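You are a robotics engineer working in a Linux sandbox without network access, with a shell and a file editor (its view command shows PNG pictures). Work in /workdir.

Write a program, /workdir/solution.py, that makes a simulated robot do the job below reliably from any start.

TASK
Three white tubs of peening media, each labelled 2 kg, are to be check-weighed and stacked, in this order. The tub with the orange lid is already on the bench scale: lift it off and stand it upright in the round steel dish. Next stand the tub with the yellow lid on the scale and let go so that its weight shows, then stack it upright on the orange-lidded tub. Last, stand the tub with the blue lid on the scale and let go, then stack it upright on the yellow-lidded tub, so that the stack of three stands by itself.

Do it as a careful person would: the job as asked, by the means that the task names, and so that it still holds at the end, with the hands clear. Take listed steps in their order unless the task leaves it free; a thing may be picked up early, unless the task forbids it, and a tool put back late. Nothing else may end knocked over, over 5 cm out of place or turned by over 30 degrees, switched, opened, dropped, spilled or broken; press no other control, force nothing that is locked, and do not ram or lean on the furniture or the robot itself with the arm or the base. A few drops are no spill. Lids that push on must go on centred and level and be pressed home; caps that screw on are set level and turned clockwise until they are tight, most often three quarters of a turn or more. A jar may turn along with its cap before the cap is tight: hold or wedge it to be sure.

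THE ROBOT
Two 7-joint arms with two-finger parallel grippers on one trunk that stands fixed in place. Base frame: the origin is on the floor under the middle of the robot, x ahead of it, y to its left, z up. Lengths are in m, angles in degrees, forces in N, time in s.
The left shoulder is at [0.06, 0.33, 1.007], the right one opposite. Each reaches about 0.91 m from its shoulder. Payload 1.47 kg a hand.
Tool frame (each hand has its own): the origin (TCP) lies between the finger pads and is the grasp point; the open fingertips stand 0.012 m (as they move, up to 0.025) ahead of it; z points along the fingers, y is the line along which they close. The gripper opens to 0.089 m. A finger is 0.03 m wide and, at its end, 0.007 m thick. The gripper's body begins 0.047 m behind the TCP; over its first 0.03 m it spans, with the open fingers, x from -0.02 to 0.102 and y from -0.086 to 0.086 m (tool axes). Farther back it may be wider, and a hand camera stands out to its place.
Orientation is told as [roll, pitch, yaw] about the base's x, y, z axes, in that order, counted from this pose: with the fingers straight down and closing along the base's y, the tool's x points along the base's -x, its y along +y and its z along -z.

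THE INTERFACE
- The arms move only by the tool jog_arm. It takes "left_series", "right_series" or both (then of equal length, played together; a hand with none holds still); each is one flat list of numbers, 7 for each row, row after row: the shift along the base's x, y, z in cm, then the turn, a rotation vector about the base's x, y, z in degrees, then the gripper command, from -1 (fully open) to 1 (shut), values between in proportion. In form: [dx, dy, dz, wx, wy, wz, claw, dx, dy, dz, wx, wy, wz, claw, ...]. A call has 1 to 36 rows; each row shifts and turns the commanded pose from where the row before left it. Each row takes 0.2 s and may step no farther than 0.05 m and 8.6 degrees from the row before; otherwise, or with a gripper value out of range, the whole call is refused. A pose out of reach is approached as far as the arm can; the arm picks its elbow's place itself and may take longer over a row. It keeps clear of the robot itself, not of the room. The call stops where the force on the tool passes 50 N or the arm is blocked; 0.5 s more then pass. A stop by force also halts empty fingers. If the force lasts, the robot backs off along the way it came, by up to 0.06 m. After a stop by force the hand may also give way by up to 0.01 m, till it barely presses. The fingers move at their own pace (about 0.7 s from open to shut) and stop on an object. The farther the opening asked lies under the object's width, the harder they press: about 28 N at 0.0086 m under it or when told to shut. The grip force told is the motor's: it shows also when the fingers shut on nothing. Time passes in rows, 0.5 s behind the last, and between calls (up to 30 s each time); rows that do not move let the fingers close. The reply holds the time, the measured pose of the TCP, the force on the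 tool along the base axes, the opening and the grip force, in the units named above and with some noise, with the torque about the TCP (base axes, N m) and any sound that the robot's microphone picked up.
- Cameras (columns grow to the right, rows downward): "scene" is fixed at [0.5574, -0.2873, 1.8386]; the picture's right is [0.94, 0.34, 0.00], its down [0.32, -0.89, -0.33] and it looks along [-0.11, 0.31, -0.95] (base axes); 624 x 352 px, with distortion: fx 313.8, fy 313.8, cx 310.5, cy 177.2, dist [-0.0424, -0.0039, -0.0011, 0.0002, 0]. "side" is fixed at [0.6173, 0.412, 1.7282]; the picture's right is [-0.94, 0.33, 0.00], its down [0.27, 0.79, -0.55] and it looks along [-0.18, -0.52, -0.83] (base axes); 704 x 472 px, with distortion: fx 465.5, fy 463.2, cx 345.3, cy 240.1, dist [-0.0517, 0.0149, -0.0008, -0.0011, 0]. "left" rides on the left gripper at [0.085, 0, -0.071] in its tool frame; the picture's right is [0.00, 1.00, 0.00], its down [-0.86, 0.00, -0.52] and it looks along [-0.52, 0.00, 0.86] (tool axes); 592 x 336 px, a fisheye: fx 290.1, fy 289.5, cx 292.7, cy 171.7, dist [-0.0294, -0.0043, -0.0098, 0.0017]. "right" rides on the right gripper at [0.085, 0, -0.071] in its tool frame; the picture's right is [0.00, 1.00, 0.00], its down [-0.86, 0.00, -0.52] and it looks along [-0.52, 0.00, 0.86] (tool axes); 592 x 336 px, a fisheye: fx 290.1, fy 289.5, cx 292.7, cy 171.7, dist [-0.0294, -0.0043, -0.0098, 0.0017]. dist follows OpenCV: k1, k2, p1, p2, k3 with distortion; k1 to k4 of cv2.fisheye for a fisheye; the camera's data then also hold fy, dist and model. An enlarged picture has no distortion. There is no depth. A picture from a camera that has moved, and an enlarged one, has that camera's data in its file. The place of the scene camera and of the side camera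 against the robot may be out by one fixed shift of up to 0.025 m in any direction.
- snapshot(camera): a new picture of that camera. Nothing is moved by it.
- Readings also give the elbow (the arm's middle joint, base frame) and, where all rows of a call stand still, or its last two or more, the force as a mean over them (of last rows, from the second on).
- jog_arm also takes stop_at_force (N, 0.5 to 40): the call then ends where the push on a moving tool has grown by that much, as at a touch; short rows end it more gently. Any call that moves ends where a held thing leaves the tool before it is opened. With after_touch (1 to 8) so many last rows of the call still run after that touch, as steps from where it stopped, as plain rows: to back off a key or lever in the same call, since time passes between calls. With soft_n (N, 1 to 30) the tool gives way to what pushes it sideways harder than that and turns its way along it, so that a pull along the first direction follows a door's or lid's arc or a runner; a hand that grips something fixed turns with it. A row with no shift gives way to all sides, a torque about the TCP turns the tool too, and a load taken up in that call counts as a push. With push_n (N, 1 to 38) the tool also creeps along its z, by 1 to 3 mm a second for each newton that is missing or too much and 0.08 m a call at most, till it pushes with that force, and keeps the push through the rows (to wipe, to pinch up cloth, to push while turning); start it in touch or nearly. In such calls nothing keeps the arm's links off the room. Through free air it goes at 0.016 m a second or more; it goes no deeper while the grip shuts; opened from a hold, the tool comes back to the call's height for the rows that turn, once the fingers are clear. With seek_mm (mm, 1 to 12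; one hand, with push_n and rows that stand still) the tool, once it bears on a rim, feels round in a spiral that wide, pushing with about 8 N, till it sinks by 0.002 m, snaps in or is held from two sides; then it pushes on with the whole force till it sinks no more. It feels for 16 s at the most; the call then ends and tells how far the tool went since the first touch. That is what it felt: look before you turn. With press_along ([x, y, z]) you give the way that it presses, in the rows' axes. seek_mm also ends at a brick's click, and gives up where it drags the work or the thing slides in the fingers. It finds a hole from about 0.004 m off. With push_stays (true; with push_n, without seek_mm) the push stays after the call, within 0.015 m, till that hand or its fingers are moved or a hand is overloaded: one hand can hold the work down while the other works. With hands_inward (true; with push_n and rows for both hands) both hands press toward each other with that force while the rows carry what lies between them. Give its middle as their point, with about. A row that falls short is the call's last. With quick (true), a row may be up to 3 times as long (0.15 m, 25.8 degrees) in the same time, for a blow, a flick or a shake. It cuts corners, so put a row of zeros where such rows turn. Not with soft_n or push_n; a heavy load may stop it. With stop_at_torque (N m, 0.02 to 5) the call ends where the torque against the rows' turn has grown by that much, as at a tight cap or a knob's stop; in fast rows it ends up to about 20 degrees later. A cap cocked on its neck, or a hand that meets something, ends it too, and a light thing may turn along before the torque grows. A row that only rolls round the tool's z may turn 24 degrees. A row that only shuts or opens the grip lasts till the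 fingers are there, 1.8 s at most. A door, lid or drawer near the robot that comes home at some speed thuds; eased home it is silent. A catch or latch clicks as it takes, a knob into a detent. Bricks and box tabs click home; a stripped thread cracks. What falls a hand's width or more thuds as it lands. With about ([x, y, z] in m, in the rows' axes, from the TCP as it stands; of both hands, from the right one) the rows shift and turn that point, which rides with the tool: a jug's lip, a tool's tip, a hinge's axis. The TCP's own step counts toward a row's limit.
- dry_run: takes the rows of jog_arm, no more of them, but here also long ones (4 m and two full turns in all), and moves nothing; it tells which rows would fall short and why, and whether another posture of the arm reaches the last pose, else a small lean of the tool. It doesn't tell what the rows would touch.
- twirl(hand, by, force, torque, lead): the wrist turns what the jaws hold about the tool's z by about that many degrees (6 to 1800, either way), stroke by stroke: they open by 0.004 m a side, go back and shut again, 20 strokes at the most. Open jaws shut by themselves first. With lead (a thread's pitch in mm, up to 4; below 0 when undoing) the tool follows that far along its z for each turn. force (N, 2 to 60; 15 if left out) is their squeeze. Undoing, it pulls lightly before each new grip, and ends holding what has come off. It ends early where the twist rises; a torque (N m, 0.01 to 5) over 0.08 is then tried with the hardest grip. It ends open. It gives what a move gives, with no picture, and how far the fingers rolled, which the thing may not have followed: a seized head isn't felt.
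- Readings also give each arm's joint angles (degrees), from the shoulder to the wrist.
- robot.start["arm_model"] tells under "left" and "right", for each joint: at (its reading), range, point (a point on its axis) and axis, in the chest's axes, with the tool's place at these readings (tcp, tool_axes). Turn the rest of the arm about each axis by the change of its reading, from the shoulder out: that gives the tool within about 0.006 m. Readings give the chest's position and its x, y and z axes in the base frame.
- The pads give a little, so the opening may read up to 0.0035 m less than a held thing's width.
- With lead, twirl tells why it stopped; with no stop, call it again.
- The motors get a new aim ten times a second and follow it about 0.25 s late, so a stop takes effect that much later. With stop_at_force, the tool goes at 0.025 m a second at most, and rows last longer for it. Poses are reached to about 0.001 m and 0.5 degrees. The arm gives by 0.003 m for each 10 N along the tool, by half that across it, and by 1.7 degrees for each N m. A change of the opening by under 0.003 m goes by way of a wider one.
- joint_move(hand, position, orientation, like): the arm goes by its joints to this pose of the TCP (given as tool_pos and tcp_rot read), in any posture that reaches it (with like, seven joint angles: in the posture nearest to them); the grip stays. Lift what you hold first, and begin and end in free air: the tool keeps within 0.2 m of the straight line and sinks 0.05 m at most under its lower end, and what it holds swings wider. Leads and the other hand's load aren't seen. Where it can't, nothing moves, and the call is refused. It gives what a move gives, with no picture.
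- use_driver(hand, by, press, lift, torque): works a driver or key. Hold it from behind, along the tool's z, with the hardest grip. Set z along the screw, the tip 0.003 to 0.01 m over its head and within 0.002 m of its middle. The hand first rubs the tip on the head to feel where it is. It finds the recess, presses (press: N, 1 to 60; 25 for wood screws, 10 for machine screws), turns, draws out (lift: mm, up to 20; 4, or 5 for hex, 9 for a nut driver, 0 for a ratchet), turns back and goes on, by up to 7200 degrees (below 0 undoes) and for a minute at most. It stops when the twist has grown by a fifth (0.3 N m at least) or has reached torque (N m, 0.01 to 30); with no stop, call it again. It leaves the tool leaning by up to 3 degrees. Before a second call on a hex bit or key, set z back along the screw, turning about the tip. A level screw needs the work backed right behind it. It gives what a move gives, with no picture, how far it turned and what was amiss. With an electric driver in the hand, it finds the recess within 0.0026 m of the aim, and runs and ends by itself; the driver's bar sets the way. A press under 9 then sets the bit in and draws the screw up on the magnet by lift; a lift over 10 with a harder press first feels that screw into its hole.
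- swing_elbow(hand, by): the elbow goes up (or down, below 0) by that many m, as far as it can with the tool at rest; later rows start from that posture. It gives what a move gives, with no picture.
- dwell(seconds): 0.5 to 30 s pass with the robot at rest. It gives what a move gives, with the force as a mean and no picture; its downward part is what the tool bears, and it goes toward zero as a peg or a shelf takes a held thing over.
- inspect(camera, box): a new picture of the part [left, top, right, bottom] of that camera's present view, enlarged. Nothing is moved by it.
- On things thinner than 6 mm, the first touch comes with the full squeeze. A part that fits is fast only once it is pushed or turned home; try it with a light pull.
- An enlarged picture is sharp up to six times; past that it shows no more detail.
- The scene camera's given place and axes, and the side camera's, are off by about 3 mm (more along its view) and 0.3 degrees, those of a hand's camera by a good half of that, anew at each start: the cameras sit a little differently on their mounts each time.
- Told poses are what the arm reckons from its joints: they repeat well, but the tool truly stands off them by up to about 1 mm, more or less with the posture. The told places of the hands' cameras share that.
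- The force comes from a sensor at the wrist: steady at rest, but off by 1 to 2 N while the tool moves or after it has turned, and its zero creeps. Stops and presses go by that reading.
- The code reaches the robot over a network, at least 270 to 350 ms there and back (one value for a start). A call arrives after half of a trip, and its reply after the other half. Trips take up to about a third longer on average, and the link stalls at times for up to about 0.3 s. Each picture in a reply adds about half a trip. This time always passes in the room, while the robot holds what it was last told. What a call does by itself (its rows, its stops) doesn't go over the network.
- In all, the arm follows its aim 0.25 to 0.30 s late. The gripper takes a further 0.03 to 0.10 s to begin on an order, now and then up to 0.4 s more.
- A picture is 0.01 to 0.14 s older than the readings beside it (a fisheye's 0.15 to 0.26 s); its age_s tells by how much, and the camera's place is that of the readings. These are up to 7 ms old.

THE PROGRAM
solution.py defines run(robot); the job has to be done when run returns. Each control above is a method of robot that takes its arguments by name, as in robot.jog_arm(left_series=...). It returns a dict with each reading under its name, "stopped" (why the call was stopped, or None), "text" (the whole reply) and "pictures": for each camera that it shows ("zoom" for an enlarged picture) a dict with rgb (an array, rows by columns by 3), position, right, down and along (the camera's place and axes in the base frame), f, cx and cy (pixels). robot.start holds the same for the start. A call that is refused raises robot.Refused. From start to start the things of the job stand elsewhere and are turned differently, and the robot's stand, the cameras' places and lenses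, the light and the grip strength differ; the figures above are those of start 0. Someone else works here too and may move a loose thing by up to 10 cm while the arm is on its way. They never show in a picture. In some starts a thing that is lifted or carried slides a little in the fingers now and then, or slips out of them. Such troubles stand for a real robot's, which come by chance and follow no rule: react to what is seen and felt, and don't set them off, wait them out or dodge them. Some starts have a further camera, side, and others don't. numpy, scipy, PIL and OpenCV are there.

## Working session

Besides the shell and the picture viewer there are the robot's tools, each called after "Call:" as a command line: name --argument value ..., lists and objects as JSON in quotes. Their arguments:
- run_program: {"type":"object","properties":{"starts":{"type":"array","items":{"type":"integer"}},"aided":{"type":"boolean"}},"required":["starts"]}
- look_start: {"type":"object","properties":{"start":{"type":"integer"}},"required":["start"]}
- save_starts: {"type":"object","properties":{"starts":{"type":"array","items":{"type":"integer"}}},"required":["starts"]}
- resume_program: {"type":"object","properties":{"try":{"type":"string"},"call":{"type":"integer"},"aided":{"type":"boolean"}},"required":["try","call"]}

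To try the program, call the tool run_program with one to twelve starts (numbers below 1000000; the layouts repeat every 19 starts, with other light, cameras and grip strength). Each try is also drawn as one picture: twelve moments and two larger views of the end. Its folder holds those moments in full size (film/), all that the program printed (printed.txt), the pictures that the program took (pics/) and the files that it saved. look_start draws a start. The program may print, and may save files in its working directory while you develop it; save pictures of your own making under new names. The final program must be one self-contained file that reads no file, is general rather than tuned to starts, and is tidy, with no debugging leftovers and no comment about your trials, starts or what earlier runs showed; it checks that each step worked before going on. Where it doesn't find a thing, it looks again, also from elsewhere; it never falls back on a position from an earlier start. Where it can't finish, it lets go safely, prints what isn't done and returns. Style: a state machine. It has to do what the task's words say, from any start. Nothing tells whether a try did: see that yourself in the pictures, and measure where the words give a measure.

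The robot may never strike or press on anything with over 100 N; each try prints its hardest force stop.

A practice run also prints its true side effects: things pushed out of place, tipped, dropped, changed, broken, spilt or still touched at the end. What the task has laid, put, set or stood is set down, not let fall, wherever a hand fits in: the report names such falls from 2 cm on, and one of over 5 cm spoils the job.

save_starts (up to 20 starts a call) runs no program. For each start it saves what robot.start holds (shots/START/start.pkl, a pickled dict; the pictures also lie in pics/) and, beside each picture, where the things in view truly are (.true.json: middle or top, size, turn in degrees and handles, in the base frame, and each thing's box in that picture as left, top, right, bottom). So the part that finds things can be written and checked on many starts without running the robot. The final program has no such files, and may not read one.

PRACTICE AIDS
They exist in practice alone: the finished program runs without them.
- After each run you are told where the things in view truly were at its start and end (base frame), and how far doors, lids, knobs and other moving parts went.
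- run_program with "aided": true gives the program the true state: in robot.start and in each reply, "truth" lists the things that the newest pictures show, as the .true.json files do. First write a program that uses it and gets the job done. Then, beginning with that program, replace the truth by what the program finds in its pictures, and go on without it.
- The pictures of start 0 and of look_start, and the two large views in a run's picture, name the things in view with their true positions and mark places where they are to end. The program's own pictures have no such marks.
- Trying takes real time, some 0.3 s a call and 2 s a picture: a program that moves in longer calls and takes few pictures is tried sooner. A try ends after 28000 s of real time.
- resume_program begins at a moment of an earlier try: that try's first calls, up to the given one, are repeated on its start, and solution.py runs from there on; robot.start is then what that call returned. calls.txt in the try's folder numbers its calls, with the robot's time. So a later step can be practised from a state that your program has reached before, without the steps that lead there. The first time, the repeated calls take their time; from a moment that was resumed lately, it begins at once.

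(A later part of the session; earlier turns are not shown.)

```bash
cd /workdir && cat src/e_job.py
```

```text
# ---------------------------------------------------------------------------------------------
# The job
# ---------------------------------------------------------------------------------------------

class Scene:
    """What is known of the bench: its height and the middle of each thing's top."""

    HEIGHTS = {"dish": DISH_HEIGHT, "scale": SCALE_HEIGHT}
    MACHINE_BEHIND_SCALE = 0.26

    def __init__(self):
        self.bench = None
        self.places = {}
        self.homes = {}                        # where each thing was first seen
        self.missing = [*LID_HUES, *SHAPES]    # the last place of a missing thing is only kept clear of

    def obstacles(self, but=None):
        columns = [column for colour in LID_HUES if colour in self.places and colour != but
                   for column in tub_columns(self.places[colour])]
        if "dish" in self.places:
            columns.append(Column(self.places["dish"], DISH_RADIUS))
        if "scale" in self.places:
            columns.append(Column(self.places["scale"] + [self.MACHINE_BEHIND_SCALE + 50, 0, 2], 50))
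        return columns

    def seat(self, support):
        """Where a tub's lid is to be when the tub stands on this support."""
        place = self.places[support]
        if support == "dish":
            return at_height(place, self.bench + DISH_FLOOR + TUB_HEIGHT)
        if support == "scale":
            from_dish = (place - self.places["dish"]) / apart(place, self.places["dish"])
            return at_height(place + 0.015 * from_dish, self.bench + SCALE_HEIGHT + TUB_HEIGHT)
        return place + TUB_HEIGHT * UP

    def stands(self, tub, support, within):
        """Whether a tub is centred on a support, and upright: a lean would raise its lid."""
        lid, seat = self.places[tub], self.seat(support)
        return apart(lid, seat) < within and abs(lid[2] - seat[2]) < within / 2

    def covers(self, tub, support):
        lid, reach = self.places[tub], 0.12 if support == "scale" else 0.07
        return apart(lid, self.places[support]) < reach and lid[2] > self.seat(support)[2] - 0.009

    def covered(self, support):
        return any(self.covers(tub, support) for tub in LID_HUES)

    def beside_dish(self, tub):
        near = apart(self.places[tub], self.places["dish"]) < DISH_RADIUS + TUB_RADIUS + 0.02
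        return near and not self.covers(tub, "dish")

    def freer_place(self, tub):
        """Where to slide a tub for more room: to the scale's front if it is on the scale, or else back home."""
        place = self.seat("scale") - [0.035, 0, 0] if self.covers(tub, "scale") else self.homes[tub] - [0.02, 0, 0]
        return at_height(place, self.places[tub][2])

    def spot(self, views, name):
        """A thing's place as seen from afar, for which its height must be known or rounded to a tier."""
        if name in SHAPES:
            return find_shape(views, name, self.bench + self.HEIGHTS[name], self.places.get(name))
        if name in self.missing:
            lid = find_lid(views, name)
            tier = 1 if lid is None else max(round((lid[2] - self.bench) / TUB_HEIGHT), 1)
            return find_lid(views, name, self.bench + DISH_FLOOR + tier * TUB_HEIGHT, least=0.52)
        return find_lid(views, name, self.places[name][2], least=0.52)

    def survey(self, views):
        """Add the things that are missing."""
        if self.bench is None:
            lid = find_lid(views, "orange")
            if lid is None:
                return
            self.bench = lid[2] - TUB_HEIGHT - SCALE_HEIGHT
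        for name in list(self.missing):
            place = self.spot(views, name)
            if place is not None:
                self.places[name] = place
                self.homes.setdefault(name, place)
                self.missing.remove(name)

    def watch(self, views, but):
        """Take note of the other tubs that have been moved."""
        for colour in LID_HUES:
            if colour != but and not self.covered(colour):
                lid = self.spot(views, colour)
                if lid is not None and 0.015 < apart(lid, self.places[colour]) < 0.2:
                    self.move(colour, lid)

    def move(self, name, place):
        """A stacked tub found elsewhere at its old height has taken along what it stood on."""
        old = self.places[name]
        if name in LID_HUES and abs(place[2] - old[2]) < 0.008:
            place = at_height(place, old[2])
            for other, under in self.places.items():
                if other != "scale" and under[2] < old[2] and apart(under, old) < 0.03:
                    self.places[other] = under + place - old
        self.places[name] = place


class GiveUp(Exception):
    """The job cannot be finished; the text says why."""


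class Job:
    """The state machine.  Each state is a method that returns the next state, or None at the end.

    begin -> search -> next_step -> check_goal -> approach -> grip -> lift -> carry -> lower -> release -> verify
    A step that fails in any state comes back to next_step and is begun anew from fresh pictures.
    """

    STEPS = (("orange", "dish"), ("yellow", "scale"), ("yellow", "orange"), ("blue", "scale"), ("blue", "yellow"))
    MOST_TRIES = 10
    VIEWPOINTS = ((0.48, 0.0, 1.22), (0.50, -0.16, 1.22), (0.50, 0.16, 1.22), (0.55, -0.08, 1.27), (0.55, 0.08, 1.27),
                  (0.44, -0.28, 1.22), (0.44, 0.28, 1.22))
    REST = Stance(np.array([0.40, 0.0, 1.27]), np.array([100.0, -100.0]), np.array([45.0, 45.0]), 0.08)
    PARKED = replace(REST, spread=0.25)
    UNWINDING = REST.at([0.55, 0.0, 1.3])

    def __init__(self, robot):
        self.robot = robot
        self.hands = Hands(robot, self.REST.at(self.VIEWPOINTS[0]))
        self.planner = Planner(robot.start)
        self.scene = Scene()
        self.done = 0              # how many of the steps are done
        self.tries = Counter()     # how often each has been begun
        self.misses = Counter()    # how often its tub has been set down badly
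        self.tub = self.support = None
        self.way = []              # the stances in which the tub is carried
        self.seen_off = 0.0        # how far to the left of where it is felt the cameras see its lid
        self.reached = 0           # the index of the last stance that it has reached
        self.turns_back = 0        # how often it has been sent back to where it was picked up
        self.doubted = set()       # the steps whose support has looked moved during a carry
        self.set_down = False      # the tub was lowered onto its support before it was let go

    def run(self):
        state = self.begin
        try:
            while state:
                state = state()
            print("Done: the tubs are weighed and stand stacked in the dish.")
        except (GiveUp, self.robot.Refused) as reason:
            self.let_go_safely()
            left = [f"stand the {tub}-lidded tub on the {support}{'-lidded tub' * (support in LID_HUES)}"
                    for tub, support in self.STEPS[min(self.done, len(self.STEPS) - 1):]]
            print(f"Stopped: {reason}. Not done: {'; '.join(left)}.")

    # Helpers

    def look(self):
        return [View(self.robot.snapshot(camera=hand)["pictures"][hand]) for hand in HANDS]

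    def go(self, stance):
        """Move the empty hands, keeping clear of all that is known.  Before a long way, unwind the arms in free air."""
        hands = self.hands

        def travel(end):
            return hands.follow(self.planner.transit(hands.stance, end, self.scene.obstacles())[1:], 0.15)

        def may_unwind(at):
            return any(map(hands.wound_up, HANDS)) and all(top[2] < at[2] - 0.09 for top in self.scene.places.values())

        if hands.stance.distance(stance) > 0.06 and may_unwind(self.UNWINDING.centre):
            travel(self.UNWINDING)
            if may_unwind(hands.centre()):
                hands.unwind(self.UNWINDING)
        return travel(stance)

    def go_over(self, centre, spread=HOVER_SPREAD):
        return self.go(self.planner.view(centre, spread, self.scene.obstacles()))

    def plan(self):
        self.way, room = self.planner.carry(self.scene.places[self.tub], self.scene.seat(self.support),
                                            self.scene.obstacles(but=self.tub), self.scene.bench)
        return room > 0

    def lose(self, name):
        """Search for a thing that is not where it was, beginning over that place."""
        self.scene.missing.append(name)
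        return lambda: self.search(first=[at_height(self.scene.places[name] - [0.02, 0, 0], self.scene.bench + 0.3)])

    def let_go_safely(self):
        if self.hands.gripping().any():
            self.feel_down(self.scene.bench + TUB_HEIGHT)
        self.hands.open()
        self.hands.follow([self.hands.stance.hover()], 0.06)
        self.go(self.REST)

    def feel_down(self, height):
        """Lower the tub, to a little under this height at most.  Returns whether something took its weight."""
        hands = self.hands
        for _ in range(60):
            hands.withdraw_empty()
            share, above = hands.loads().sum() / TUB_WEIGHT, hands.centre()[2] - height
            if share < 0.22 or above < -0.01:
                break
            if share > 0.8 and above > 0.004:
                hands.follow([hands.stance.shifted(-above * UP)], 0.025, stop_at_force=6)
            else:
                hands.follow([hands.stance.shifted(-(0.0025 if share > 0.6 else 0.0017) * UP)], 0.025)
        return hands.gripping().any() and hands.loads().sum() < 0.22 * TUB_WEIGHT

    def goal_moved(self, views):
        """Whether the support is seen elsewhere.  Once it has been measured anew, that measure counts."""
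        if self.done in self.doubted:
            return False
        place = self.scene.spot(views, self.support)
        limit = 0.03 if self.support == "scale" else 0.012
        if place is not None and apart(place, self.scene.places[self.support]) > limit:
            self.doubted.add(self.done)
        return self.done in self.doubted

    # States

    def begin(self):
        """Turn the hands from how they stand into their first stance."""
        self.hands.hold()
        return self.search

    def search(self, first=()):
        for centre in (*first, *self.VIEWPOINTS):
            height = max([centre[2]] + [top[2] + 0.1 for top in self.scene.places.values()])
            self.go_over(at_height(centre, height), spread=0.06)
            self.scene.survey(self.look())
            if not self.scene.missing:
                return self.next_step
        names = [f"upright {name}-lidded tub" if name in LID_HUES else name for name in self.scene.missing]
        raise GiveUp("I see no " + " and no ".join(names))

    def next_step(self):
        """Take up the first step that is not done.  A tub that has fallen against the dish is first stood clear."""
        for index, (tub, support) in enumerate(self.STEPS[:self.done]):
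            if support != "scale" and not self.scene.stands(tub, support, 0.025):
                self.done = index
                break
        self.tries[self.done] += 1
        if self.tries[self.done] > self.MOST_TRIES:
            raise GiveUp("a step has failed too often")
        if self.done == len(self.STEPS):
            return self.finish
        self.tub, self.support = self.STEPS[self.done]
        self.set_down = False
        if self.support == "dish" and self.scene.beside_dish(self.tub):
            self.support = "scale"
        return self.approach if self.scene.covered(self.support) else self.check_goal

    def check_goal(self):
        """Measure the support from straight above, while the hands are empty."""
        scene, support = self.scene, self.support
        if self.plan():
            self.go(self.way[-1].hover())
        else:
            self.go_over(scene.seat(support) + HOVER_RISE * UP)
        views = self.look()
        scene.watch(views, but=support)
        place = find_lid(views, support) if support in LID_HUES else scene.spot(views, support)
        if place is None:
            return self.lose(support)
        moved = np.linalg.norm(place - scene.places[support]) > 0.015
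        scene.move(support, place)
        return self.next_step if moved else self.approach

    def approach(self):
        """Hover over the tub and measure it, until the hands are right over it."""
        scene = self.scene
        for _ in range(4):
            has_room = self.plan()
            if has_room:
                self.go(self.way[0].hover())
            else:
                self.go_over(scene.places[self.tub] + HOVER_RISE * UP)
            views = self.look()
            scene.watch(views, but=self.tub)
            lid = find_lid(views, self.tub)
            if lid is None:
                return self.lose(self.tub)
            correction = lid - scene.places[self.tub]
            scene.places[self.tub] = lid
            if np.linalg.norm(correction) < 0.005:
                break
        else:
            return self.next_step
        if not has_room:
            return self.make_room
        if self.done == 0 and apart(lid, scene.places["scale"]) < 0.04:
            scene.bench = lid[2] - TUB_HEIGHT - SCALE_HEIGHT
        self.way[:2] = [stance.shifted(correction) for stance in self.way[:2]]
        return self.grip

    def make_room(self):
        """Slide a tub that two hands cannot get at to a freer place, with one hand that takes half its weight."""
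        hands, scene = self.hands, self.scene
        lid, goal = scene.places[self.tub], scene.freer_place(self.tub)
        if apart(lid, goal) < 0.015:
            raise GiveUp(f"the hands have no room to carry the {self.tub}-lidded tub")
        i, stance, room = self.planner.slide(lid, goal, self.PARKED, scene.obstacles(but=self.tub))
        if room < 0:
            raise GiveUp(f"no hand can get at the {self.tub}-lidded tub")
        if (self.go(self.PARKED) and self.go(stance.shifted(HOVER_RISE * UP))
                and hands.follow([stance], 0.025, stop_at_force=6)):
            hands.shut([i])
            rise = 0.0
            while hands.gripping().any() and hands.loads()[i] < 0.3 * TUB_WEIGHT and rise < 0.008:
                rise += 0.001
                hands.follow([stance.shifted(rise * UP)], 0.025)
            if hands.gripping().any():
                hands.follow([stance.at(goal + rise * UP)], 0.025, stop_at_force=20)
                hands.follow([hands.stance.shifted(-rise * UP)], 0.025)
                scene.places[self.tub] = at_height(hands.stance.centre, lid[2])
        hands.open()
        hands.follow([hands.stance.shifted(HOVER_RISE * UP)], 0.05)
        self.go(self.PARKED)
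        return self.next_step

    def grip(self):
        """Shut on the lid.  If the fingers feel that they are off its middle, shift and shut again."""
        hands = self.hands
        if not (hands.follow([self.way[0].hover()], 0.05) and hands.follow([self.way[0]], 0.025, stop_at_force=6)):
            return self.release
        lid = find_lid(self.look(), self.tub, self.way[0].centre[2], least=0.45)
        if lid is None or apart(lid, hands.centre()) > 0.005:
            return self.release
        hands.shut()
        off = hands.off_middle()
        if hands.gripping().all() and 0.0015 < np.linalg.norm(off) < 0.007:
            self.way[:2] = [stance.shifted(off) for stance in self.way[:2]]
            hands.open()
            hands.follow([self.way[0]], 0.025, stop_at_force=6)
            hands.shut()
        self.seen_off = (lid - hands.centre() - hands.off_middle()) @ hands.line()
        return self.lift if np.all(np.abs(hands.gaps() - 0.0765) < 0.005) else self.release

    def lift(self):
        """Take the tub's weight, half in each hand."""
        self.reached = self.turns_back = 0
        self.hands.follow([self.way[0].shifted(0.01 * UP)], 0.015)
        if self.hands.loads().sum() < 0.6 * TUB_WEIGHT:
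            return self.release
        for _ in range(3):
            if self.hands.share_load():
                self.hands.hold()
        return self.turn_back if self.hands.withdraw_empty() else self.carry

    def carry(self):
        """Go on by one stretch, then check the hold and, when it comes into view, the support."""
        hands, way, last = self.hands, self.way, len(self.way) - 2
        lookout = max([0] + [k for k in range(last) if apart(way[k].centre, way[-1].centre) > 0.11])
        end = min(self.reached + 3, lookout if self.reached < lookout else last)
        if not hands.follow(way[self.reached + 1:end + 1], 0.08):
            self.reached = min(range(self.reached, end), key=lambda k: (
                way[k].distance(hands.stance) + hands.stance.distance(way[k + 1]) - way[k].distance(way[k + 1])))
            hands.withdraw_empty()
            return self.turn_back if hands.gripping().any() else self.release
        self.reached = end
        if not hands.gripping().any():
            return self.release
        if hands.withdraw_empty():
            return self.turn_back
        hands.share_load()
        if not self.turns_back:
            if (hands.slipping() and end <= last / 2) or (end == lookout and self.goal_moved(self.look())):
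                return self.turn_back
        return self.lower if end == last else self.carry

    def turn_back(self):
        """Head for where the tub was picked up; after two more stops on that way, set it down where it is."""
        here = self.hands.stance
        rest = self.way[self.reached + 1:] if self.turns_back else self.way[self.reached::-1]
        self.turns_back += 1
        if len(rest) < 2 or self.turns_back > 3:
            return self.put_back
        self.way, self.reached = [here] + [replace(stance, aside=here.aside) for stance in rest], 0
        return self.carry

    def lower(self):
        """Centre the tub's foot over its support, as it now hangs in the fingers, and stand it there."""
        if self.turns_back:
            return self.put_back
        hands, seat = self.hands, self.scene.seat(self.support)
        views = self.look()
        if self.goal_moved(views):
            return self.turn_back
        lid = find_lid(views, self.tub)
        lid = hands.centre() if lid is None else lid
        lean = (hands.hang() - lid) @ hands.line() + self.seen_off
        foot = lid + lean * min(abs(lean) / 0.004, 2) * hands.line()
        seat = seat - (foot - hands.centre())
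        hands.follow([hands.stance.shifted(at_height(seat - hands.centre(), 0.0))], 0.025)
        self.set_down = self.feel_down(seat[2]) and hands.centre()[2] < seat[2] + 0.01
        return self.release if self.set_down or not hands.gripping().any() else self.turn_back

    def put_back(self):
        self.feel_down(self.scene.bench + TUB_HEIGHT)
        return self.release

    def release(self):
        self.scene.places[self.tub] = self.hands.centre()
        self.hands.open()
        self.hands.follow([self.hands.stance.hover()], 0.05)
        return self.verify

    def verify(self):
        """Let the weight show, and look where the tub has come to stand."""
        if self.set_down and self.support == "scale":
            self.hands.wait(2.0)
        lid = find_lid(self.look(), self.tub)
        if lid is None:
            return self.lose(self.tub)
        self.scene.places[self.tub] = lid
        if self.set_down and self.support == self.STEPS[self.done][1]:
            within = 0.02 if self.support == "scale" else min(0.008 + 0.003 * self.misses[self.done], 0.014)
            if self.scene.stands(self.tub, self.support, within):
                self.done += 1
            else:
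                self.misses[self.done] += 1
        return self.next_step

    def finish(self):
        """Draw the hands back and see that the stack still stands, unless a search has just shown that."""
        top = self.scene.places["blue"]
        self.go_over(top + [-0.15, 0.0, 0.08], spread=0.08)
        if self.tries[self.done] == 1:
            lid = self.scene.spot(self.look(), "blue")
            if lid is None or apart(lid, top) > 0.015:
                return self.lose("blue")
        return None


def run(robot):
    Job(robot).run()
```

```bash
cd /workdir && cat src/c_plan.py
```

```text
# ---------------------------------------------------------------------------------------------
# Planning: how the two hands stand about a lid, and which ways are free and in reach
# ---------------------------------------------------------------------------------------------

PAD_CORNER = np.array([0.015, 0.0, 0.016])  # the pads' leading corner, in the tool frame
PAD_BACK = 0.011                            # it bears this far short of the lid's diameter
PAD_DEPTH = 0.016                           # and at most this far under the lid's top
SHOULDER_DEPTH = 0.036                      # the pads' lower corner stays above the tub's shoulder
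HOVER_RISE, HOVER_SPREAD = 0.055, 0.02      # where the hands wait over a lid


def box_points(x, y, z):
    axes = [np.linspace(lo, hi, int(np.ceil((hi - lo) / 0.018)) + 1) for lo, hi in (x, y, z)]
    return np.array([p for p in product(*axes) if any(v in (a[0], a[-1]) for v, a in zip(p, axes))])


def hand_outline():
    """Points on the outside of an open hand, its camera and its wrist, in the tool frame."""
    parts = [box_points((-0.056, -0.03), (-0.016, 0.016), (-0.116, -0.077)),
             box_points((0.05, 0.102), (-0.017, 0.017), (-0.098, -0.047))]
    for side in (-1, 1):
        parts.append(box_points((-0.015, 0.015), sorted((side * 0.044, side * 0.055)), (-0.035, 0.012)))
        parts.append(box_points((-0.012, 0.012), sorted((side * 0.05, side * 0.068)), (-0.045, -0.022)))
        parts.append(box_points((-0.007, 0.007), sorted((side * 0.07, side * 0.087)), (-0.075, -0.045)))
    for back in np.linspace(0.047, 0.15, 7):
        half = np.interp(back, (0.047, 0.15), (0.023, 0.038))
        parts.append([(x, y, -back) for x in (-half, half) for y in np.linspace(-0.045, 0.045, 7)])
        parts.append([(x, y, -back) for x in (-0.018, 0, 0.018) for y in (-0.053, 0.053)])
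    for back in np.arange(0.165, 0.30, 0.02):
        parts.append([0.043 * unit(a) - back * UP for a in range(0, 360, 30)])
    return np.vstack(parts)


def hand_pose(azimuth, tilt, spread):
    """The TCP, counted from the middle of a lid's top, and the tool's axes."""
    out, tilt = unit(azimuth), np.radians(tilt)
    z = -out * np.sin(tilt) - UP * np.cos(tilt)
    x = UP * np.sin(tilt) - out * np.cos(tilt)
    axes = np.column_stack([x, np.cross(z, x), z])
    depth = min(PAD_DEPTH, SHOULDER_DEPTH - 2 * PAD_CORNER[0] * np.sin(tilt))
    return (PAD_BACK + spread) * out - depth * UP - axes @ PAD_CORNER, axes


@dataclass(frozen=True)
class Stance:
    """Both hands about one point, the middle of a lid's top.

    Each hand lies toward its azimuth from that point, tilted from the vertical, with its camera
    on top and its fingers closing level.  spread draws the hands apart from where they grip, and
    aside takes a hand that has no part in the work out of the way.
    """
    centre: np.ndarray
    azimuth: np.ndarray
    tilt: np.ndarray
    spread: float = 0.0
    aside: np.ndarray = field(default_factory=lambda: np.zeros((2, 3)))

    def pose(self, i):
        tcp, axes = hand_pose(self.azimuth[i], self.tilt[i], self.spread)
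        return self.centre + self.aside[i] + tcp, axes

    def at(self, centre):
        return replace(self, centre=np.array(centre, float))

    def shifted(self, by):
        return self.at(self.centre + by)

    def hover(self):
        return replace(self, centre=self.centre + HOVER_RISE * UP, spread=HOVER_SPREAD)

    def toward(self, other, share):
        return Stance(*(a + (b - a) * share for a, b in zip(vars(self).values(), vars(other).values())))

    def distance(self, other):
        """About how far the hands travel from here to there."""
        turn = np.hypot(other.azimuth - self.azimuth, other.tilt - self.tilt).max()
        shift = np.linalg.norm(other.centre + other.aside - self.centre - self.aside, axis=1).max()
        return shift + abs(other.spread - self.spread) + 0.004 * turn


def in_steps(way, step):
    """The way through these stances, divided into steps that are at most so long."""
    return way[:1] + [a.toward(b, share) for a, b in zip(way, way[1:])
                      for share in np.linspace(0, 1, 1 + int(np.ceil(a.distance(b) / step)))[1:]]


@dataclass(frozen=True)
class Column:
    """An upright round obstacle."""
    top: np.ndarray
    radius: float

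    def distance(self, points):
        out = np.hypot(points[..., 0] - self.top[0], points[..., 1] - self.top[1]) - self.radius
        over = points[..., 2] - self.top[2]
        return np.where((out > 0) & (over > 0), np.hypot(out, over), np.maximum(out, over))


def tub_columns(lid):
    return [Column(lid, LID_RADIUS), Column(lid - 0.028 * UP, TUB_RADIUS)]


class Planner:
    """Rates stances by their room to spare: distance to the obstacles, reach left in the arms, bend in the wrists."""

    HEADINGS = np.arange(45, 151, 5)   # the left hand's azimuths; the right hand's are their negatives
    TILTS = np.arange(30, 56, 5)
    MOST_SKEW = 20                     # further from facing each other, the hands' fingers would meet
    LEAST_FAN = 90                     # with a smaller sum of tilts, their cameras would
    AMPLE = 0.03

    def __init__(self, start):
        self.outline = hand_outline()
        self.arms = []
        for hand in HANDS:
            model = start["arm_model"][hand]
            point, tcp = np.array(model["point"]), np.array(model["tcp"])
            along = np.array(model["tool_axes"][2])
            behind, fore = (tcp - point[5]) @ along, point[5] - point[3]
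            self.arms.append(dict(
                shoulder=np.array(start["chest position"]) + point[1],
                upper=np.linalg.norm(point[3] - point[1]), fore=np.linalg.norm(fore),
                crank=np.arccos(abs(fore @ model["axis"][4]) / np.linalg.norm(fore)),
                behind=behind, offset=np.linalg.norm(tcp - point[5] - behind * along)))
        self.grid = []
        for sign in (1, -1):
            poses = [hand_pose(sign * a, t, 0.0) for a, t in product(self.HEADINGS, self.TILTS)]
            outward = np.repeat([unit(sign * a) for a in self.HEADINGS], len(self.TILTS), axis=0)
            self.grid.append((np.array([p[0] for p in poses]), np.array([p[1] for p in poses]), outward))

    @staticmethod
    def bend(arm, knuckle, along):
        """The angle between the tool and the forearm, with the elbow up.  A straight wrist may flip over."""
        span = np.linalg.norm(knuckle - arm["shoulder"], axis=1, keepdims=True)
        out = (knuckle - arm["shoulder"]) / span
        over = (UP - out * out[:, 2:]) / np.sqrt(1 - out[:, 2:] ** 2)
        cosine = (span ** 2 + arm["fore"] ** 2 - arm["upper"] ** 2) / (2 * span * arm["fore"])
        dip = np.arccos(np.clip(cosine, -1, 1)) + arm["crank"]
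        return np.degrees(np.arccos(np.sum(along * (out * np.cos(dip) - over * np.sin(dip)), axis=1).clip(-1, 1)))

    def hand_room(self, i, tcp, axes, obstacles):
        """The room of hand i at each of these poses."""
        arm, along = self.arms[i], axes[:, :, 2]
        knuckle = tcp - arm["behind"] * along
        inward = arm["shoulder"] - knuckle
        inward -= np.sum(inward * along, axis=1, keepdims=True) * along
        wrist = knuckle + arm["offset"] * inward / np.linalg.norm(inward, axis=1, keepdims=True)
        reach = arm["upper"] + arm["fore"] - 0.008 - np.linalg.norm(wrist - arm["shoulder"], axis=1)
        room = np.minimum(reach, np.interp(self.bend(arm, knuckle, along), (12, 38), (0.002, self.AMPLE)))
        points = tcp[:, None] + self.outline @ axes.transpose(0, 2, 1)
        for obstacle in obstacles:
            room = np.minimum.reduce([room, obstacle.distance(points).min(axis=1), obstacle.distance(wrist) - 0.05])
        return room

    def rooms(self, way, obstacles):
        """The room at short steps along the way through these stances."""
        stances = in_steps(way, 0.015)
        return np.minimum(*(self.hand_room(i, *map(np.array, zip(*(s.pose(i) for s in stances))), obstacles)
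                            for i in (0, 1)))

    def strain(self, room):
        return (np.maximum(self.AMPLE - room, 0) / 0.01) ** 3

    def grips(self):
        """Each way to hold a lid: the skew between the hands in heading steps, their tilts' indices, a cost."""
        steps = self.MOST_SKEW // 5
        for skew, (l, left), (r, right) in product(range(-steps, steps + 1), *[list(enumerate(self.TILTS))] * 2):
            if left + right >= self.LEAST_FAN:
                yield skew, l, r, 0.1 * skew ** 2 + 0.008 * (left - right) ** 2 + (max(left, right) > 50)

    def stance(self, centre, heading, grip, spread=0.0):
        left = self.HEADINGS[heading]
        return Stance(np.array(centre, float), np.array([left, left - 180.0 - 5 * grip[0]]),
                      self.TILTS[list(grip[1:3])].astype(float), spread)

    def strains(self, centre, spread, grips, obstacles):
        """The strain of each grip at each heading, at one place."""
        rooms = [self.hand_room(i, centre + tcp + spread * outward, axes, obstacles).reshape(len(self.HEADINGS), -1)
                 for i, (tcp, axes, outward) in enumerate(self.grid)]
        skew, left, right = np.array([grip[:3] for grip in grips]).T[:, :, None]
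        heading = np.arange(len(self.HEADINGS))[None]
        facing = (180 - 2 * self.HEADINGS[0]) // 5 - heading + skew
        known = (facing >= 0) & (facing < len(self.HEADINGS))
        room = np.minimum(rooms[0][heading, left], rooms[1][np.where(known, facing, 0), right])
        return self.strain(np.where(known, room, -1.0))

    def view(self, centre, spread, obstacles):
        """The easiest stance for looking: about this point or, for want of room, before and above it."""
        grips = list(self.grips())
        for back in np.arange(0, 0.25, 0.03):
            point = centre + back * np.array([-1.0, -centre[1], 0.8])
            cost = self.strains(point, spread, grips, obstacles) + np.array([grip[3] for grip in grips])[:, None]
            if cost.min() < self.strain(0.005):
                break
        grip, heading = np.unravel_index(np.argmin(cost + 1e-3 * (self.HEADINGS - 95) ** 2), cost.shape)
        return self.stance(point, heading, grips[grip], spread)

    @staticmethod
    def routes(source, goal, obstacles, bench):
        """Lines for the lid to follow from source to goal: straight, or bowed toward the robot or round a thing."""
        def height(a, b):
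            line = np.linspace(a, b, 40)[:, :2]
            under = [o.top[2] for o in obstacles
                     if np.hypot(*(line - o.top[:2]).T).min() < o.radius + TUB_RADIUS + 0.01]
            return max([bench + SCALE_HEIGHT] + under) + TUB_HEIGHT + 0.018

        bows = [[], [source - [0.04, 0, 0]], [source - [0.04, 0, 0], goal - [0.04, 0, 0]]]
        across = np.cross(goal - source, UP) * np.sign(goal[1] - source[1])
        for o in obstacles:
            if (o.top[1] - source[1]) * (o.top[1] - goal[1]) < 0 and apart(o.top, goal) > 0.05:
                radius = (o.radius + TUB_RADIUS + 0.012) / np.cos(np.radians(15))
                arc = [o.top + radius * unit(a * np.sign(source[1] - goal[1])) for a in range(105, 256, 30)]
                bows.append([p for p in arc if (p - source) @ across < 0 and (p - source)[1] * (p - goal)[1] < 0])
        for bow in bows:
            corners = [source, *bow, goal]
            legs = [height(a, b) for a, b in zip(corners, corners[1:])]
            heights = np.maximum([source[2] + 0.012, *legs], [*legs, goal[2] + 0.015])
            corners = [source] + [at_height(c, z) for c, z in zip(corners, heights)] + [goal]
            line = [source]
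            for a, b in zip(corners, corners[1:]):
                line += list(np.linspace(a, b, 1 + int(np.ceil(np.linalg.norm(b - a) / 0.075)))[1:])
            yield line

    def carry(self, source, goal, obstacles, bench):
        """The best stances in which to take a lid from source to goal, and their least room."""
        grips = list(self.grips())
        turning = 0.03 * (np.arange(len(self.HEADINGS))[None] - np.arange(len(self.HEADINGS))[:, None]) ** 2
        turning += 0.1 * (turning > 0)
        hovers = [self.strains(end + HOVER_RISE * UP, HOVER_SPREAD, grips, obstacles) for end in (source, goal)]
        best = None
        for line in self.routes(source, goal, obstacles, bench):
            cost = hovers[0] + np.array([grip[3] for grip in grips])[:, None]
            came_from = []
            for k, centre in enumerate(line):
                straight = k in (0, 1, len(line) - 1)
                options = cost[:, None, :] + (np.where(turning > 0, np.inf, 0) if straight else turning)
                came_from.append(options.argmin(axis=2))
                cost = options.min(axis=2) + self.strains(centre, 0.0, grips, obstacles)
            cost = cost + hovers[1]
            grip, heading = np.unravel_index(np.argmin(cost), cost.shape)
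            effort = cost[grip, heading] + sum(np.linalg.norm(b - a) * (5 + 200 * (a[2] - bench - TUB_HEIGHT))
                                               for a, b in zip(line, line[1:]))
            way = []
            for centre, earlier in zip(line[::-1], came_from[::-1]):
                way.insert(0, self.stance(centre, heading, grips[grip]))
                heading = earlier[grip, heading]
            if best is None or effort < best[0]:
                best = effort, way
        way = best[1]
        return way, self.rooms([way[0].hover(), *way, way[-1].hover()], obstacles).min()

    def slide(self, source, goal, parked, obstacles):
        """The hand that can best drag a lid from source to goal, its stance at the source, and its least room.

        It grips across the lid's middle and pulls nearly along the line on which its fingers close, so
        that the tub cannot pivot between them.  The other hand stays about where it is parked.
        """
        options = []
        for (i, side), heading, tilt in product(enumerate((1, -1)), range(30, 171, 10), (30, 45, 15, 0)):
            if abs(unit(side * heading) @ (goal - source)) < 0.45 * apart(source, goal):
                works = np.arange(2) == i
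                stance = Stance(source, np.where(works, side * heading, parked.azimuth),
                                np.where(works, tilt, parked.tilt), -0.019)
                stance = replace(stance, aside=np.outer(~works, parked.pose(1 - i)[0] - stance.pose(1 - i)[0]))
                way = [stance.at(p) for p in (source + HOVER_RISE * UP, source, goal, goal + HOVER_RISE * UP)]
                room = self.rooms(way, obstacles).min()
                options.append((self.strain(room) - 10 * side * source[1] + 0.01 * abs(heading - 90), i, stance, room))
        return min(options, key=lambda option: option[0])[1:]

    def transit(self, here, there, obstacles):
        """A way for the empty hands from one stance to another."""
        ways = [[here, there]]
        for rise, back in product((0.0, 0.04, 0.08, 0.14), (0.0, 0.05, 0.1, 0.16)):
            height = max(here.centre[2], there.centre[2]) + rise
            first, second = (s.at(at_height(s.centre, height) - [back, 0, 0]) for s in (here, there))
            ways += [[here, first, second, there], [here, first, first.at(second.centre), second, there]]
        return min(ways, key=lambda way: np.sum(self.strain(self.rooms(way, obstacles)) + 0.15))
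```

```bash
cd /workdir && cat src/b_see.py src/b_shape.py src/z_dev.py; cat lg.py fin.py sm.py ed.py
```

```text
# ---------------------------------------------------------------------------------------------
# Seeing: the lids by their colour and outline, the dish and the scale by their edges
# ---------------------------------------------------------------------------------------------

LID_HUES = {"orange": (5, 27), "yellow": (34, 64), "blue": (206, 232)}
WORKSPACE = np.array([[0.28, -0.60, 0.80], [0.85, 0.60, 1.35]])


class View:
    """A picture of a hand's fisheye camera."""

    def __init__(self, picture):
        self.position = np.array(picture["position"], float)
        self.axes = np.array([picture["right"], picture["down"], picture["along"]], float)
        self.matrix = np.array([[picture["f"], 0, picture["cx"]], [0, picture["fy"], picture["cy"]], [0, 0, 1]])
        self.dist = np.array(picture["dist"], float)
        rgb = cv2.GaussianBlur(np.asarray(picture["rgb"], np.float32) / 255, (0, 0), 0.8)
        _, saturation, value = cv2.split(cv2.cvtColor(rgb, cv2.COLOR_RGB2HSV))
        greys = rgb[(saturation < 0.4) & (value > 0.2) & (value < 0.9)]
        self.rgb = rgb / np.median(greys / greys.mean(axis=1, keepdims=True), axis=0)
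        self.hsv = cv2.cvtColor(self.rgb, cv2.COLOR_RGB2HSV)
        self.masks = {colour: self.mask(*hues) for colour, hues in LID_HUES.items()}

    def pixels(self, points):
        local = (points - self.position) @ self.axes.T
        out = np.hypot(local[..., 0], local[..., 1]) + 1e-12
        angle = np.arctan2(out, local[..., 2])
        bent = angle * np.polyval([*self.dist[::-1], 1], angle ** 2)
        pixels = local[..., :2] * (bent / out)[..., None] * self.matrix.diagonal()[:2] + self.matrix[:2, 2]
        return np.where(angle[..., None] < 1.03, pixels, -100.0).astype(np.float32)

    def rays(self, pixels):
        flat = cv2.fisheye.undistortPoints(np.array(pixels, float)[None], self.matrix, self.dist)[0]
        rays = np.column_stack([flat, np.ones(len(flat))]) @ self.axes
        return rays / np.linalg.norm(rays, axis=1, keepdims=True)

    def sample(self, image, points):
        """An image's values at a grid of points in space; nan where they are out of view."""
        return cv2.remap(image.astype(np.float32), self.pixels(points), None, cv2.INTER_LINEAR,
                         borderValue=(np.nan,) * 3)

    def mask(self, low, high):
        hue, saturation, value = cv2.split(self.hsv)
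        chroma = saturation * value * ((hue > low) & (hue < high) & (saturation > 0.33) & (value > 0.12))
        mask = chroma > 0.4 * cv2.dilate(chroma, np.ones((5, 5), np.uint8))
        return cv2.morphologyEx(mask.astype(np.uint8), cv2.MORPH_OPEN, np.ones((3, 3), np.uint8))

    def outlines(self, colour):
        """The rays along the outline of each patch of a lid's colour."""
        mask = self.masks[colour]
        found = []
        for contour in cv2.findContours(mask, cv2.RETR_EXTERNAL, cv2.CHAIN_APPROX_NONE)[0]:
            points = contour[:, 0]
            points = points[np.all((points > 1) & (points < np.array(mask.shape[::-1]) - 2), axis=1)]
            if len(points) > 50 and cv2.contourArea(contour) > 300:
                rays = self.rays(points[::1 + len(points) // 150])
                found += [rays] if rays[:, 2].max() < -0.2 else []
        return found


def lid_misses(lid, eye, rays):
    """Where each ray passes nearest to the axis of a lid, counted from that axis."""
    slope = rays[:, :2] / -rays[:, 2:]
    start = eye[:2] + slope * (eye[2] - lid[2]) - lid[:2]
    depth = np.clip(-np.sum(start * slope, axis=1) / (np.sum(slope ** 2, axis=1) + 1e-9), 0, LID_BAND)
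    return start + slope * depth[:, None]


def fit_lid(guess, eye, rays, free):
    """The lid that an outline follows best.  Only a free one may change its height."""
    def lid(values):
        return np.array([*values, guess[2]][:3])

    def residuals(values):
        return np.linalg.norm(lid_misses(lid(values), eye, rays), axis=1) - LID_RADIUS

    values = guess[:3 if free else 2]
    for scale in (0.004, 0.001):
        values = least_squares(residuals, values, loss="cauchy", f_scale=scale, x_scale=0.01, max_nfev=30).x
    return lid(values)


def lid_support(lid, view, rays, colour):
    """The share of a lid's rim that an outline follows; 0 if the patch is not such a lid."""
    misses = lid_misses(lid, view.position, rays)
    off = np.linalg.norm(misses, axis=1) - LID_RADIUS
    slack = 0.001 + 0.004 * np.linalg.norm(lid - view.position)
    on_rim = misses[np.abs(off) < slack]
    share = len(np.unique(np.degrees(np.arctan2(on_rim[:, 1], on_rim[:, 0])) // 15)) / 24
    top = lid + np.array([[r * LID_RADIUS * unit(a) for a in range(0, 360, 15)] for r in (0.2, 0.45, 0.65, 0.85)])
    coloured = view.sample(view.masks[colour], top) > 0.5
    _, saturation, value = np.moveaxis(view.sample(view.hsv, top), -1, 0)
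    bare = np.mean(~coloured & (value > 0.4) & (saturation < 0.22))
    glare = 0.05 + 0.7 * max(share - 0.7, 0)
    return share if coloured.mean() > 0.4 and bare < glare and np.mean(off > 3 * slack) < 0.2 else 0.0


def find_lid(views, colour, height=None, least=0.7):
    """The middle of the top of an upright tub's lid, or None.  least is the share of its rim that must show."""
    free = height is None
    sightings = []
    for view in views:
        for rays in view.outlines(colour):
            aim = rays.mean(axis=0) / np.linalg.norm(rays.mean(axis=0))
            size = np.percentile(np.arccos(np.clip(rays @ aim, -1, 1)), 75)
            distance = LID_RADIUS / np.tan(size) if free else (height - view.position[2]) / aim[2]
            lid = fit_lid(view.position + distance * aim, view.position, rays, free)
            if np.all((lid > WORKSPACE[0]) & (lid < WORKSPACE[1])):
                support = lid_support(lid, view, rays, colour)
                if support > least:
                    sightings.append((support, lid))
    if not sightings:
        return None
    best = max(sightings, key=lambda sighting: sighting[0])[1]
    return np.mean([lid for _, lid in sightings if np.linalg.norm(lid - best) < 0.02], axis=0)


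def circle(x, y, radius):
    """Points along an edge and the edge's normals there, as complex numbers."""
    normals = np.exp(1j * np.arange(0, 2 * np.pi, 0.001 / radius))
    return np.array([x + 1j * y + radius * normals, normals])


def rectangle(x, y, depth, width, corner):
    sides = [(normal * (out + 1j * along) + x + 1j * y, normal)
             for normals, out, half in (((1, -1), depth / 2, width / 2), ((1j, -1j), width / 2, depth / 2))
             for normal in normals for along in np.arange(corner - half, half - corner, 0.001)]
    return np.array(sides).T


# Each shape's edges (with their depth under its top and their weight), the turns to try and the least score.
SHAPES = {
    "dish": ([(circle(0, 0, DISH_RADIUS), 0.0, 0.5),
              (circle(0, 0, 0.062), DISH_HEIGHT - DISH_FLOOR, 0.5)], [0], 0.52),
    "scale": ([(rectangle(0, 0, 0.218, 0.168, 0.012), 0.0, 0.5),
               (rectangle(-0.086, 0, 0.025, 0.06, 0.001), 0.0, 0.3),
               (circle(-0.086, -0.056, 0.009), 0.0, 0.2)], range(-39, 40, 3), 0.45),
}
CELL = 0.002


def edge_map(views, xs, ys, z):
    """The edges seen in a level plane: twice their direction as a complex number, 1 long where clear."""
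    grid = np.stack(np.broadcast_arrays(xs[:, None], ys[None], z), axis=-1)
    fields = []
    for view in views:
        plan = cv2.GaussianBlur(view.sample(np.log(view.rgb + 0.05), grid), (5, 5), 0.9)
        slope_x, slope_y = np.gradient(plan, axis=(0, 1))
        strength = 1 / (np.sum(slope_x ** 2 + slope_y ** 2, axis=2) + 0.03 ** 2)
        lids = cv2.dilate(view.sample(view.masks["orange"] | view.masks["yellow"], grid), np.ones((5, 5))) > 0
        fields.append(np.where(lids, np.nan, strength) * np.sum((slope_x + 1j * slope_y) ** 2, axis=2))
    return np.nansum(fields, axis=0) / np.maximum(np.sum(~np.isnan(fields), axis=0), 1)


def find_shape(views, name, height, near=None):
    """The middle of a shape's top, or None."""
    edges, turns, most = SHAPES[name]
    low, high = WORKSPACE if near is None else (near - 0.15, near + 0.15)
    reach = int(0.14 / CELL)
    xs, ys = (np.arange(low[i] - reach * CELL, high[i] + reach * CELL, CELL) for i in (0, 1))
    fields = {depth: edge_map(views, xs, ys, height - depth) for depth in {edge[1] for edge in edges}}
    best = None
    for turn in turns:
        kernels = {depth: np.zeros((2 * reach + 1,) * 2, complex) for depth in fields}
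        for edge, depth, weight in edges:
            points, normals = edge * np.exp(1j * np.radians(turn))
            cells = np.rint(np.array([points.real, points.imag]) / CELL).astype(int) + reach
            np.add.at(kernels[depth], tuple(cells), normals ** 2 * weight / len(points))
        score = sum(cv2.filter2D(part(fields[depth]).astype(np.float32), -1, part(kernels[depth]).astype(np.float32))
                    for depth in fields for part in (np.real, np.imag))[reach:-reach, reach:-reach]
        if score.max() > most:
            most = score.max()
            cells = np.argwhere(score > 0.93 * most)
            cells = cells[np.linalg.norm(cells - np.unravel_index(score.argmax(), score.shape), axis=1) < 4]
            best = np.array([*(low[:2] + CELL * cells.mean(axis=0)), height])
    return best


# ---- development logging ----
def _dev():
    import json, builtins, traceback
    NAMES={'coarse steel shot tub':'orange','fine steel shot tub':'yellow','ceramic bead tub':'blue','steel parts dish':'dish','bench scale':'scale'}
    G={}
    def log(*a):
        builtins.print(*a,file=G['f'],flush=True)
    def mm(v): return None if v is None else [int(round(x*1000)) for x in v]
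    class Proxy:
        def __init__(s,r): s._r=r; s.start=r.start; s.Refused=r.Refused; s.n=0; s.truth(r.start)
        def truth(s,r):
            for t in r.get('truth',[]):
                k=NAMES.get(t['name'])
                if k:
                    p=np.array([*t['centre'][:2],t['foot_top_z'][1]]); old=G['W'].get(k); G['W'][k]=p; G['tilt'][k]=t.get('tilt')
                    j=G.get('job')
                    if old is not None and j and np.linalg.norm(old-p)>0.004 and not (k==j.tub and (j.hands.claws==SHUT).any()): log('   !! MOVED',k,mm(old),mm(p),'tilt',t.get('tilt'))
        def __getattr__(s,name):
            f=getattr(s._r,name)
            def g(**kw):
                r=f(**kw); s.n+=1; j=G.get('job'); s.truth(r)
                if name=='snapshot':
                    G['looks'].append(dict(tag=G['state']+' '+str(j.tub if G['state'] not in('check_goal',) else j.support),cam=kw['camera'],W={k:list(v) for k,v in G['W'].items()},centre=list(j.hands.stance.centre),n=s.n))
                else:
                    h=j.hands; fo=(np.array([r.get(f"{x}_mean force", r[f"{x}_contact_force"]) for x in HANDS])-h.zero).round(1).tolist()
                    tcp=np.mean([r[f'{x}_tool_pos'] for x in HANDS],axis=0)
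                    extra=[l for l in r['text'].split('\n') if l and not l.startswith(('left_','right_','left joints','right joints','clock','chest','stopped','truth','stops so far'))]
                    held=f"true {mm(G['W'][j.tub])} tilt {G['tilt'][j.tub]}" if (h.claws==SHUT).any() and 'truth' in r else ''
                    G['J'].append([s.n,G['state'],r['left_joint angles'],r['right_joint angles'],r['left_tool_pos'],r['right_tool_pos'],r['left_elbow'],r['right_elbow']])
                    log(f"    #{s.n} t={r['clock']} tcp{mm(tcp)} F{fo} gap {r['left_finger_gap']} {r['right_finger_gap']} trim {h.trim*1000:.1f} {held} {(r['stopped'] or '')[:75]} {str(extra)[:150] if extra else ''}")
                return r
            return g
    def wrap(name):
        f=getattr(Job,name)
        def g(s,*a,**k):
            G['state']=name; G['seq'].append(name)
            log(name,s.tub,s.support,'done',s.done,*((s.way[0].azimuth,s.way[0].tilt,len(s.way)) if name=='grip' else ()))
            before=dict(s.scene.places); r=f(s,*a,**k)
            for key,p in s.scene.places.items():
                if key not in before or np.abs(before[key]-p).max()>1e-6: log('   sees',key,mm(p),'err',mm(p-G['W'][key]) if key in G['W'] else '')
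            return r
        setattr(Job,name,g)
    for n in 'begin search next_step check_goal approach grip lift carry turn_back lower release verify finish let_go_safely make_room put_back'.split():
        if hasattr(Job,n): wrap(n)
    def run(robot):
        G.update(f=open('log.txt','w'),W={},tilt={},looks=[],J=[],state='',seq=[])
        p=Proxy(robot); G['job']=j=Job(p)
        try: j.run()
        except Exception: log(traceback.format_exc()); builtins.print(traceback.format_exc()[-600:])
        json.dump(G['looks'],open('log.json','w')); json.dump(G['J'],open('joints.json','w'))
        builtins.print('tries',[j.tries[k] for k in range(6)],dict(j.misses),{k:G['seq'].count(k) for k in('search','turn_back')},'t',j.hands.reading['clock'])
    return run
run=_dev()
import sys,re
# lg.py file [from_call to_call]
L=open(sys.argv[1]).read().split('\n'); a,b=(int(x) for x in sys.argv[2:4]) if len(sys.argv)>2 else (0,9999)
n=0
for l in L:
    m=re.match(r'\s+#(\d+)',l)
    if m: n=int(m.group(1))
    if a<=n<=b:
        l=re.sub(r'stopped in row (\d+) \((\w)\w+ hand\): ',r'STOP\1\2 ',l).replace('the force on the tool changed by as much as wa','force').replace(', ',',').replace(' trim 0.0','').replace('gap 0.0889 0.0889','')
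        print(re.sub(' +',' ',l)[:190])
import sys,glob,re,json,numpy as np
# one line per run: outcome, stack offsets, wrist and shoulder extremes, trouble counts
for d in sorted(x for a in sys.argv[1:] for x in glob.glob(a)):
    t=open(d+'/log.txt').read(); J=json.load(open(d+'/joints.json')); W=json.load(open(d+'/log.json'))[-1]['W']; W={k:np.array(v) for k,v in W.items()}
    q=np.array([[j[2],j[3]] for j in J]); off=[np.hypot(*(W[a]-W[b])[:2])*1e3 for a,b in(('orange','dish'),('yellow','orange'),('blue','yellow'))]
    print(d[5:],open(d+'/printed.txt').read()[:4],'off',*np.round(off).astype(int),'j6min',*q[:,:,5].min(0).round().astype(int),'j1max',*np.abs(q[:,:,0]).max(0).round().astype(int),'j7',int(np.abs(q[:,:,6]).max()),'jm',open(d+'/calls.txt').read().count('joint_move')//2,'lost',t.count('left the tool'),'short',t.count('out of reach'),'F',t.count('the force on the tool'),'room',t.count('make_room'),'back',t.count('turn_back'),'moved',t.count('!!'))
import sys,re,glob
# one line per carry: min gaps, max load, stops
for d in sys.argv[1:]:
  for f in sorted(glob.glob(d+'/log.txt')):
    print(f); out=[]; cur=None
    for l in open(f):
        w=l.split()
        if l.startswith('grip'): cur=dict(n=w[1][0]+'>'+w[2][0],g=[],m=0,s=[],t=0,lat=0); out.append(cur)
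        m=re.search(r'#(\d+) .*F(\[\[.*?\]\]) gap (\S+) (\S+)',l)
        if m and cur:
            F=eval(m.group(2)); g=(float(m.group(3)),float(m.group(4)))
            if max(g)<0.087:
                cur['g'].append(g); cur['m']=max(cur['m'],-F[0][2],-F[1][2]); cur['lat']=max(cur['lat'],(F[0][0]**2+F[0][1]**2)**.5)
                t=re.search(r'tilt (\d+)',l); cur['t']=max(cur['t'],int(t.group(1)) if t else 0)
            if 'stopped' in l: cur['s'].append('#'+m.group(1)+('LOST' if 'left the tool' in l else 'F' if 'force' in l else l[l.index('stopped'):][:60]))
        if '!!' in l or l.startswith(('turn_back','let_go','make_room')) or (l.startswith('search') and out): (cur['s'] if cur else out).append(l.strip()[:70] if '!!' in l else w[0])
    for c in out:
        if isinstance(c,str): print('  ',c); continue
        g=c['g'] or [(0,0)]
        print(f"  {c['n']} gap {g[0][0]*1e3:.0f}/{g[0][1]*1e3:.0f}>{g[-1][0]*1e3:.0f}/{g[-1][1]*1e3:.0f} load {c['m']:.1f} lat {c['lat']:.0f} tilt {c['t']}",*c['s'])
def sub(f,a,b):
    f='/workdir/src/'+f; s=open(f).read(); assert s.count(a)==1,(f,a,s.count(a)); open(f,'w').write(s.replace(a,b))
```

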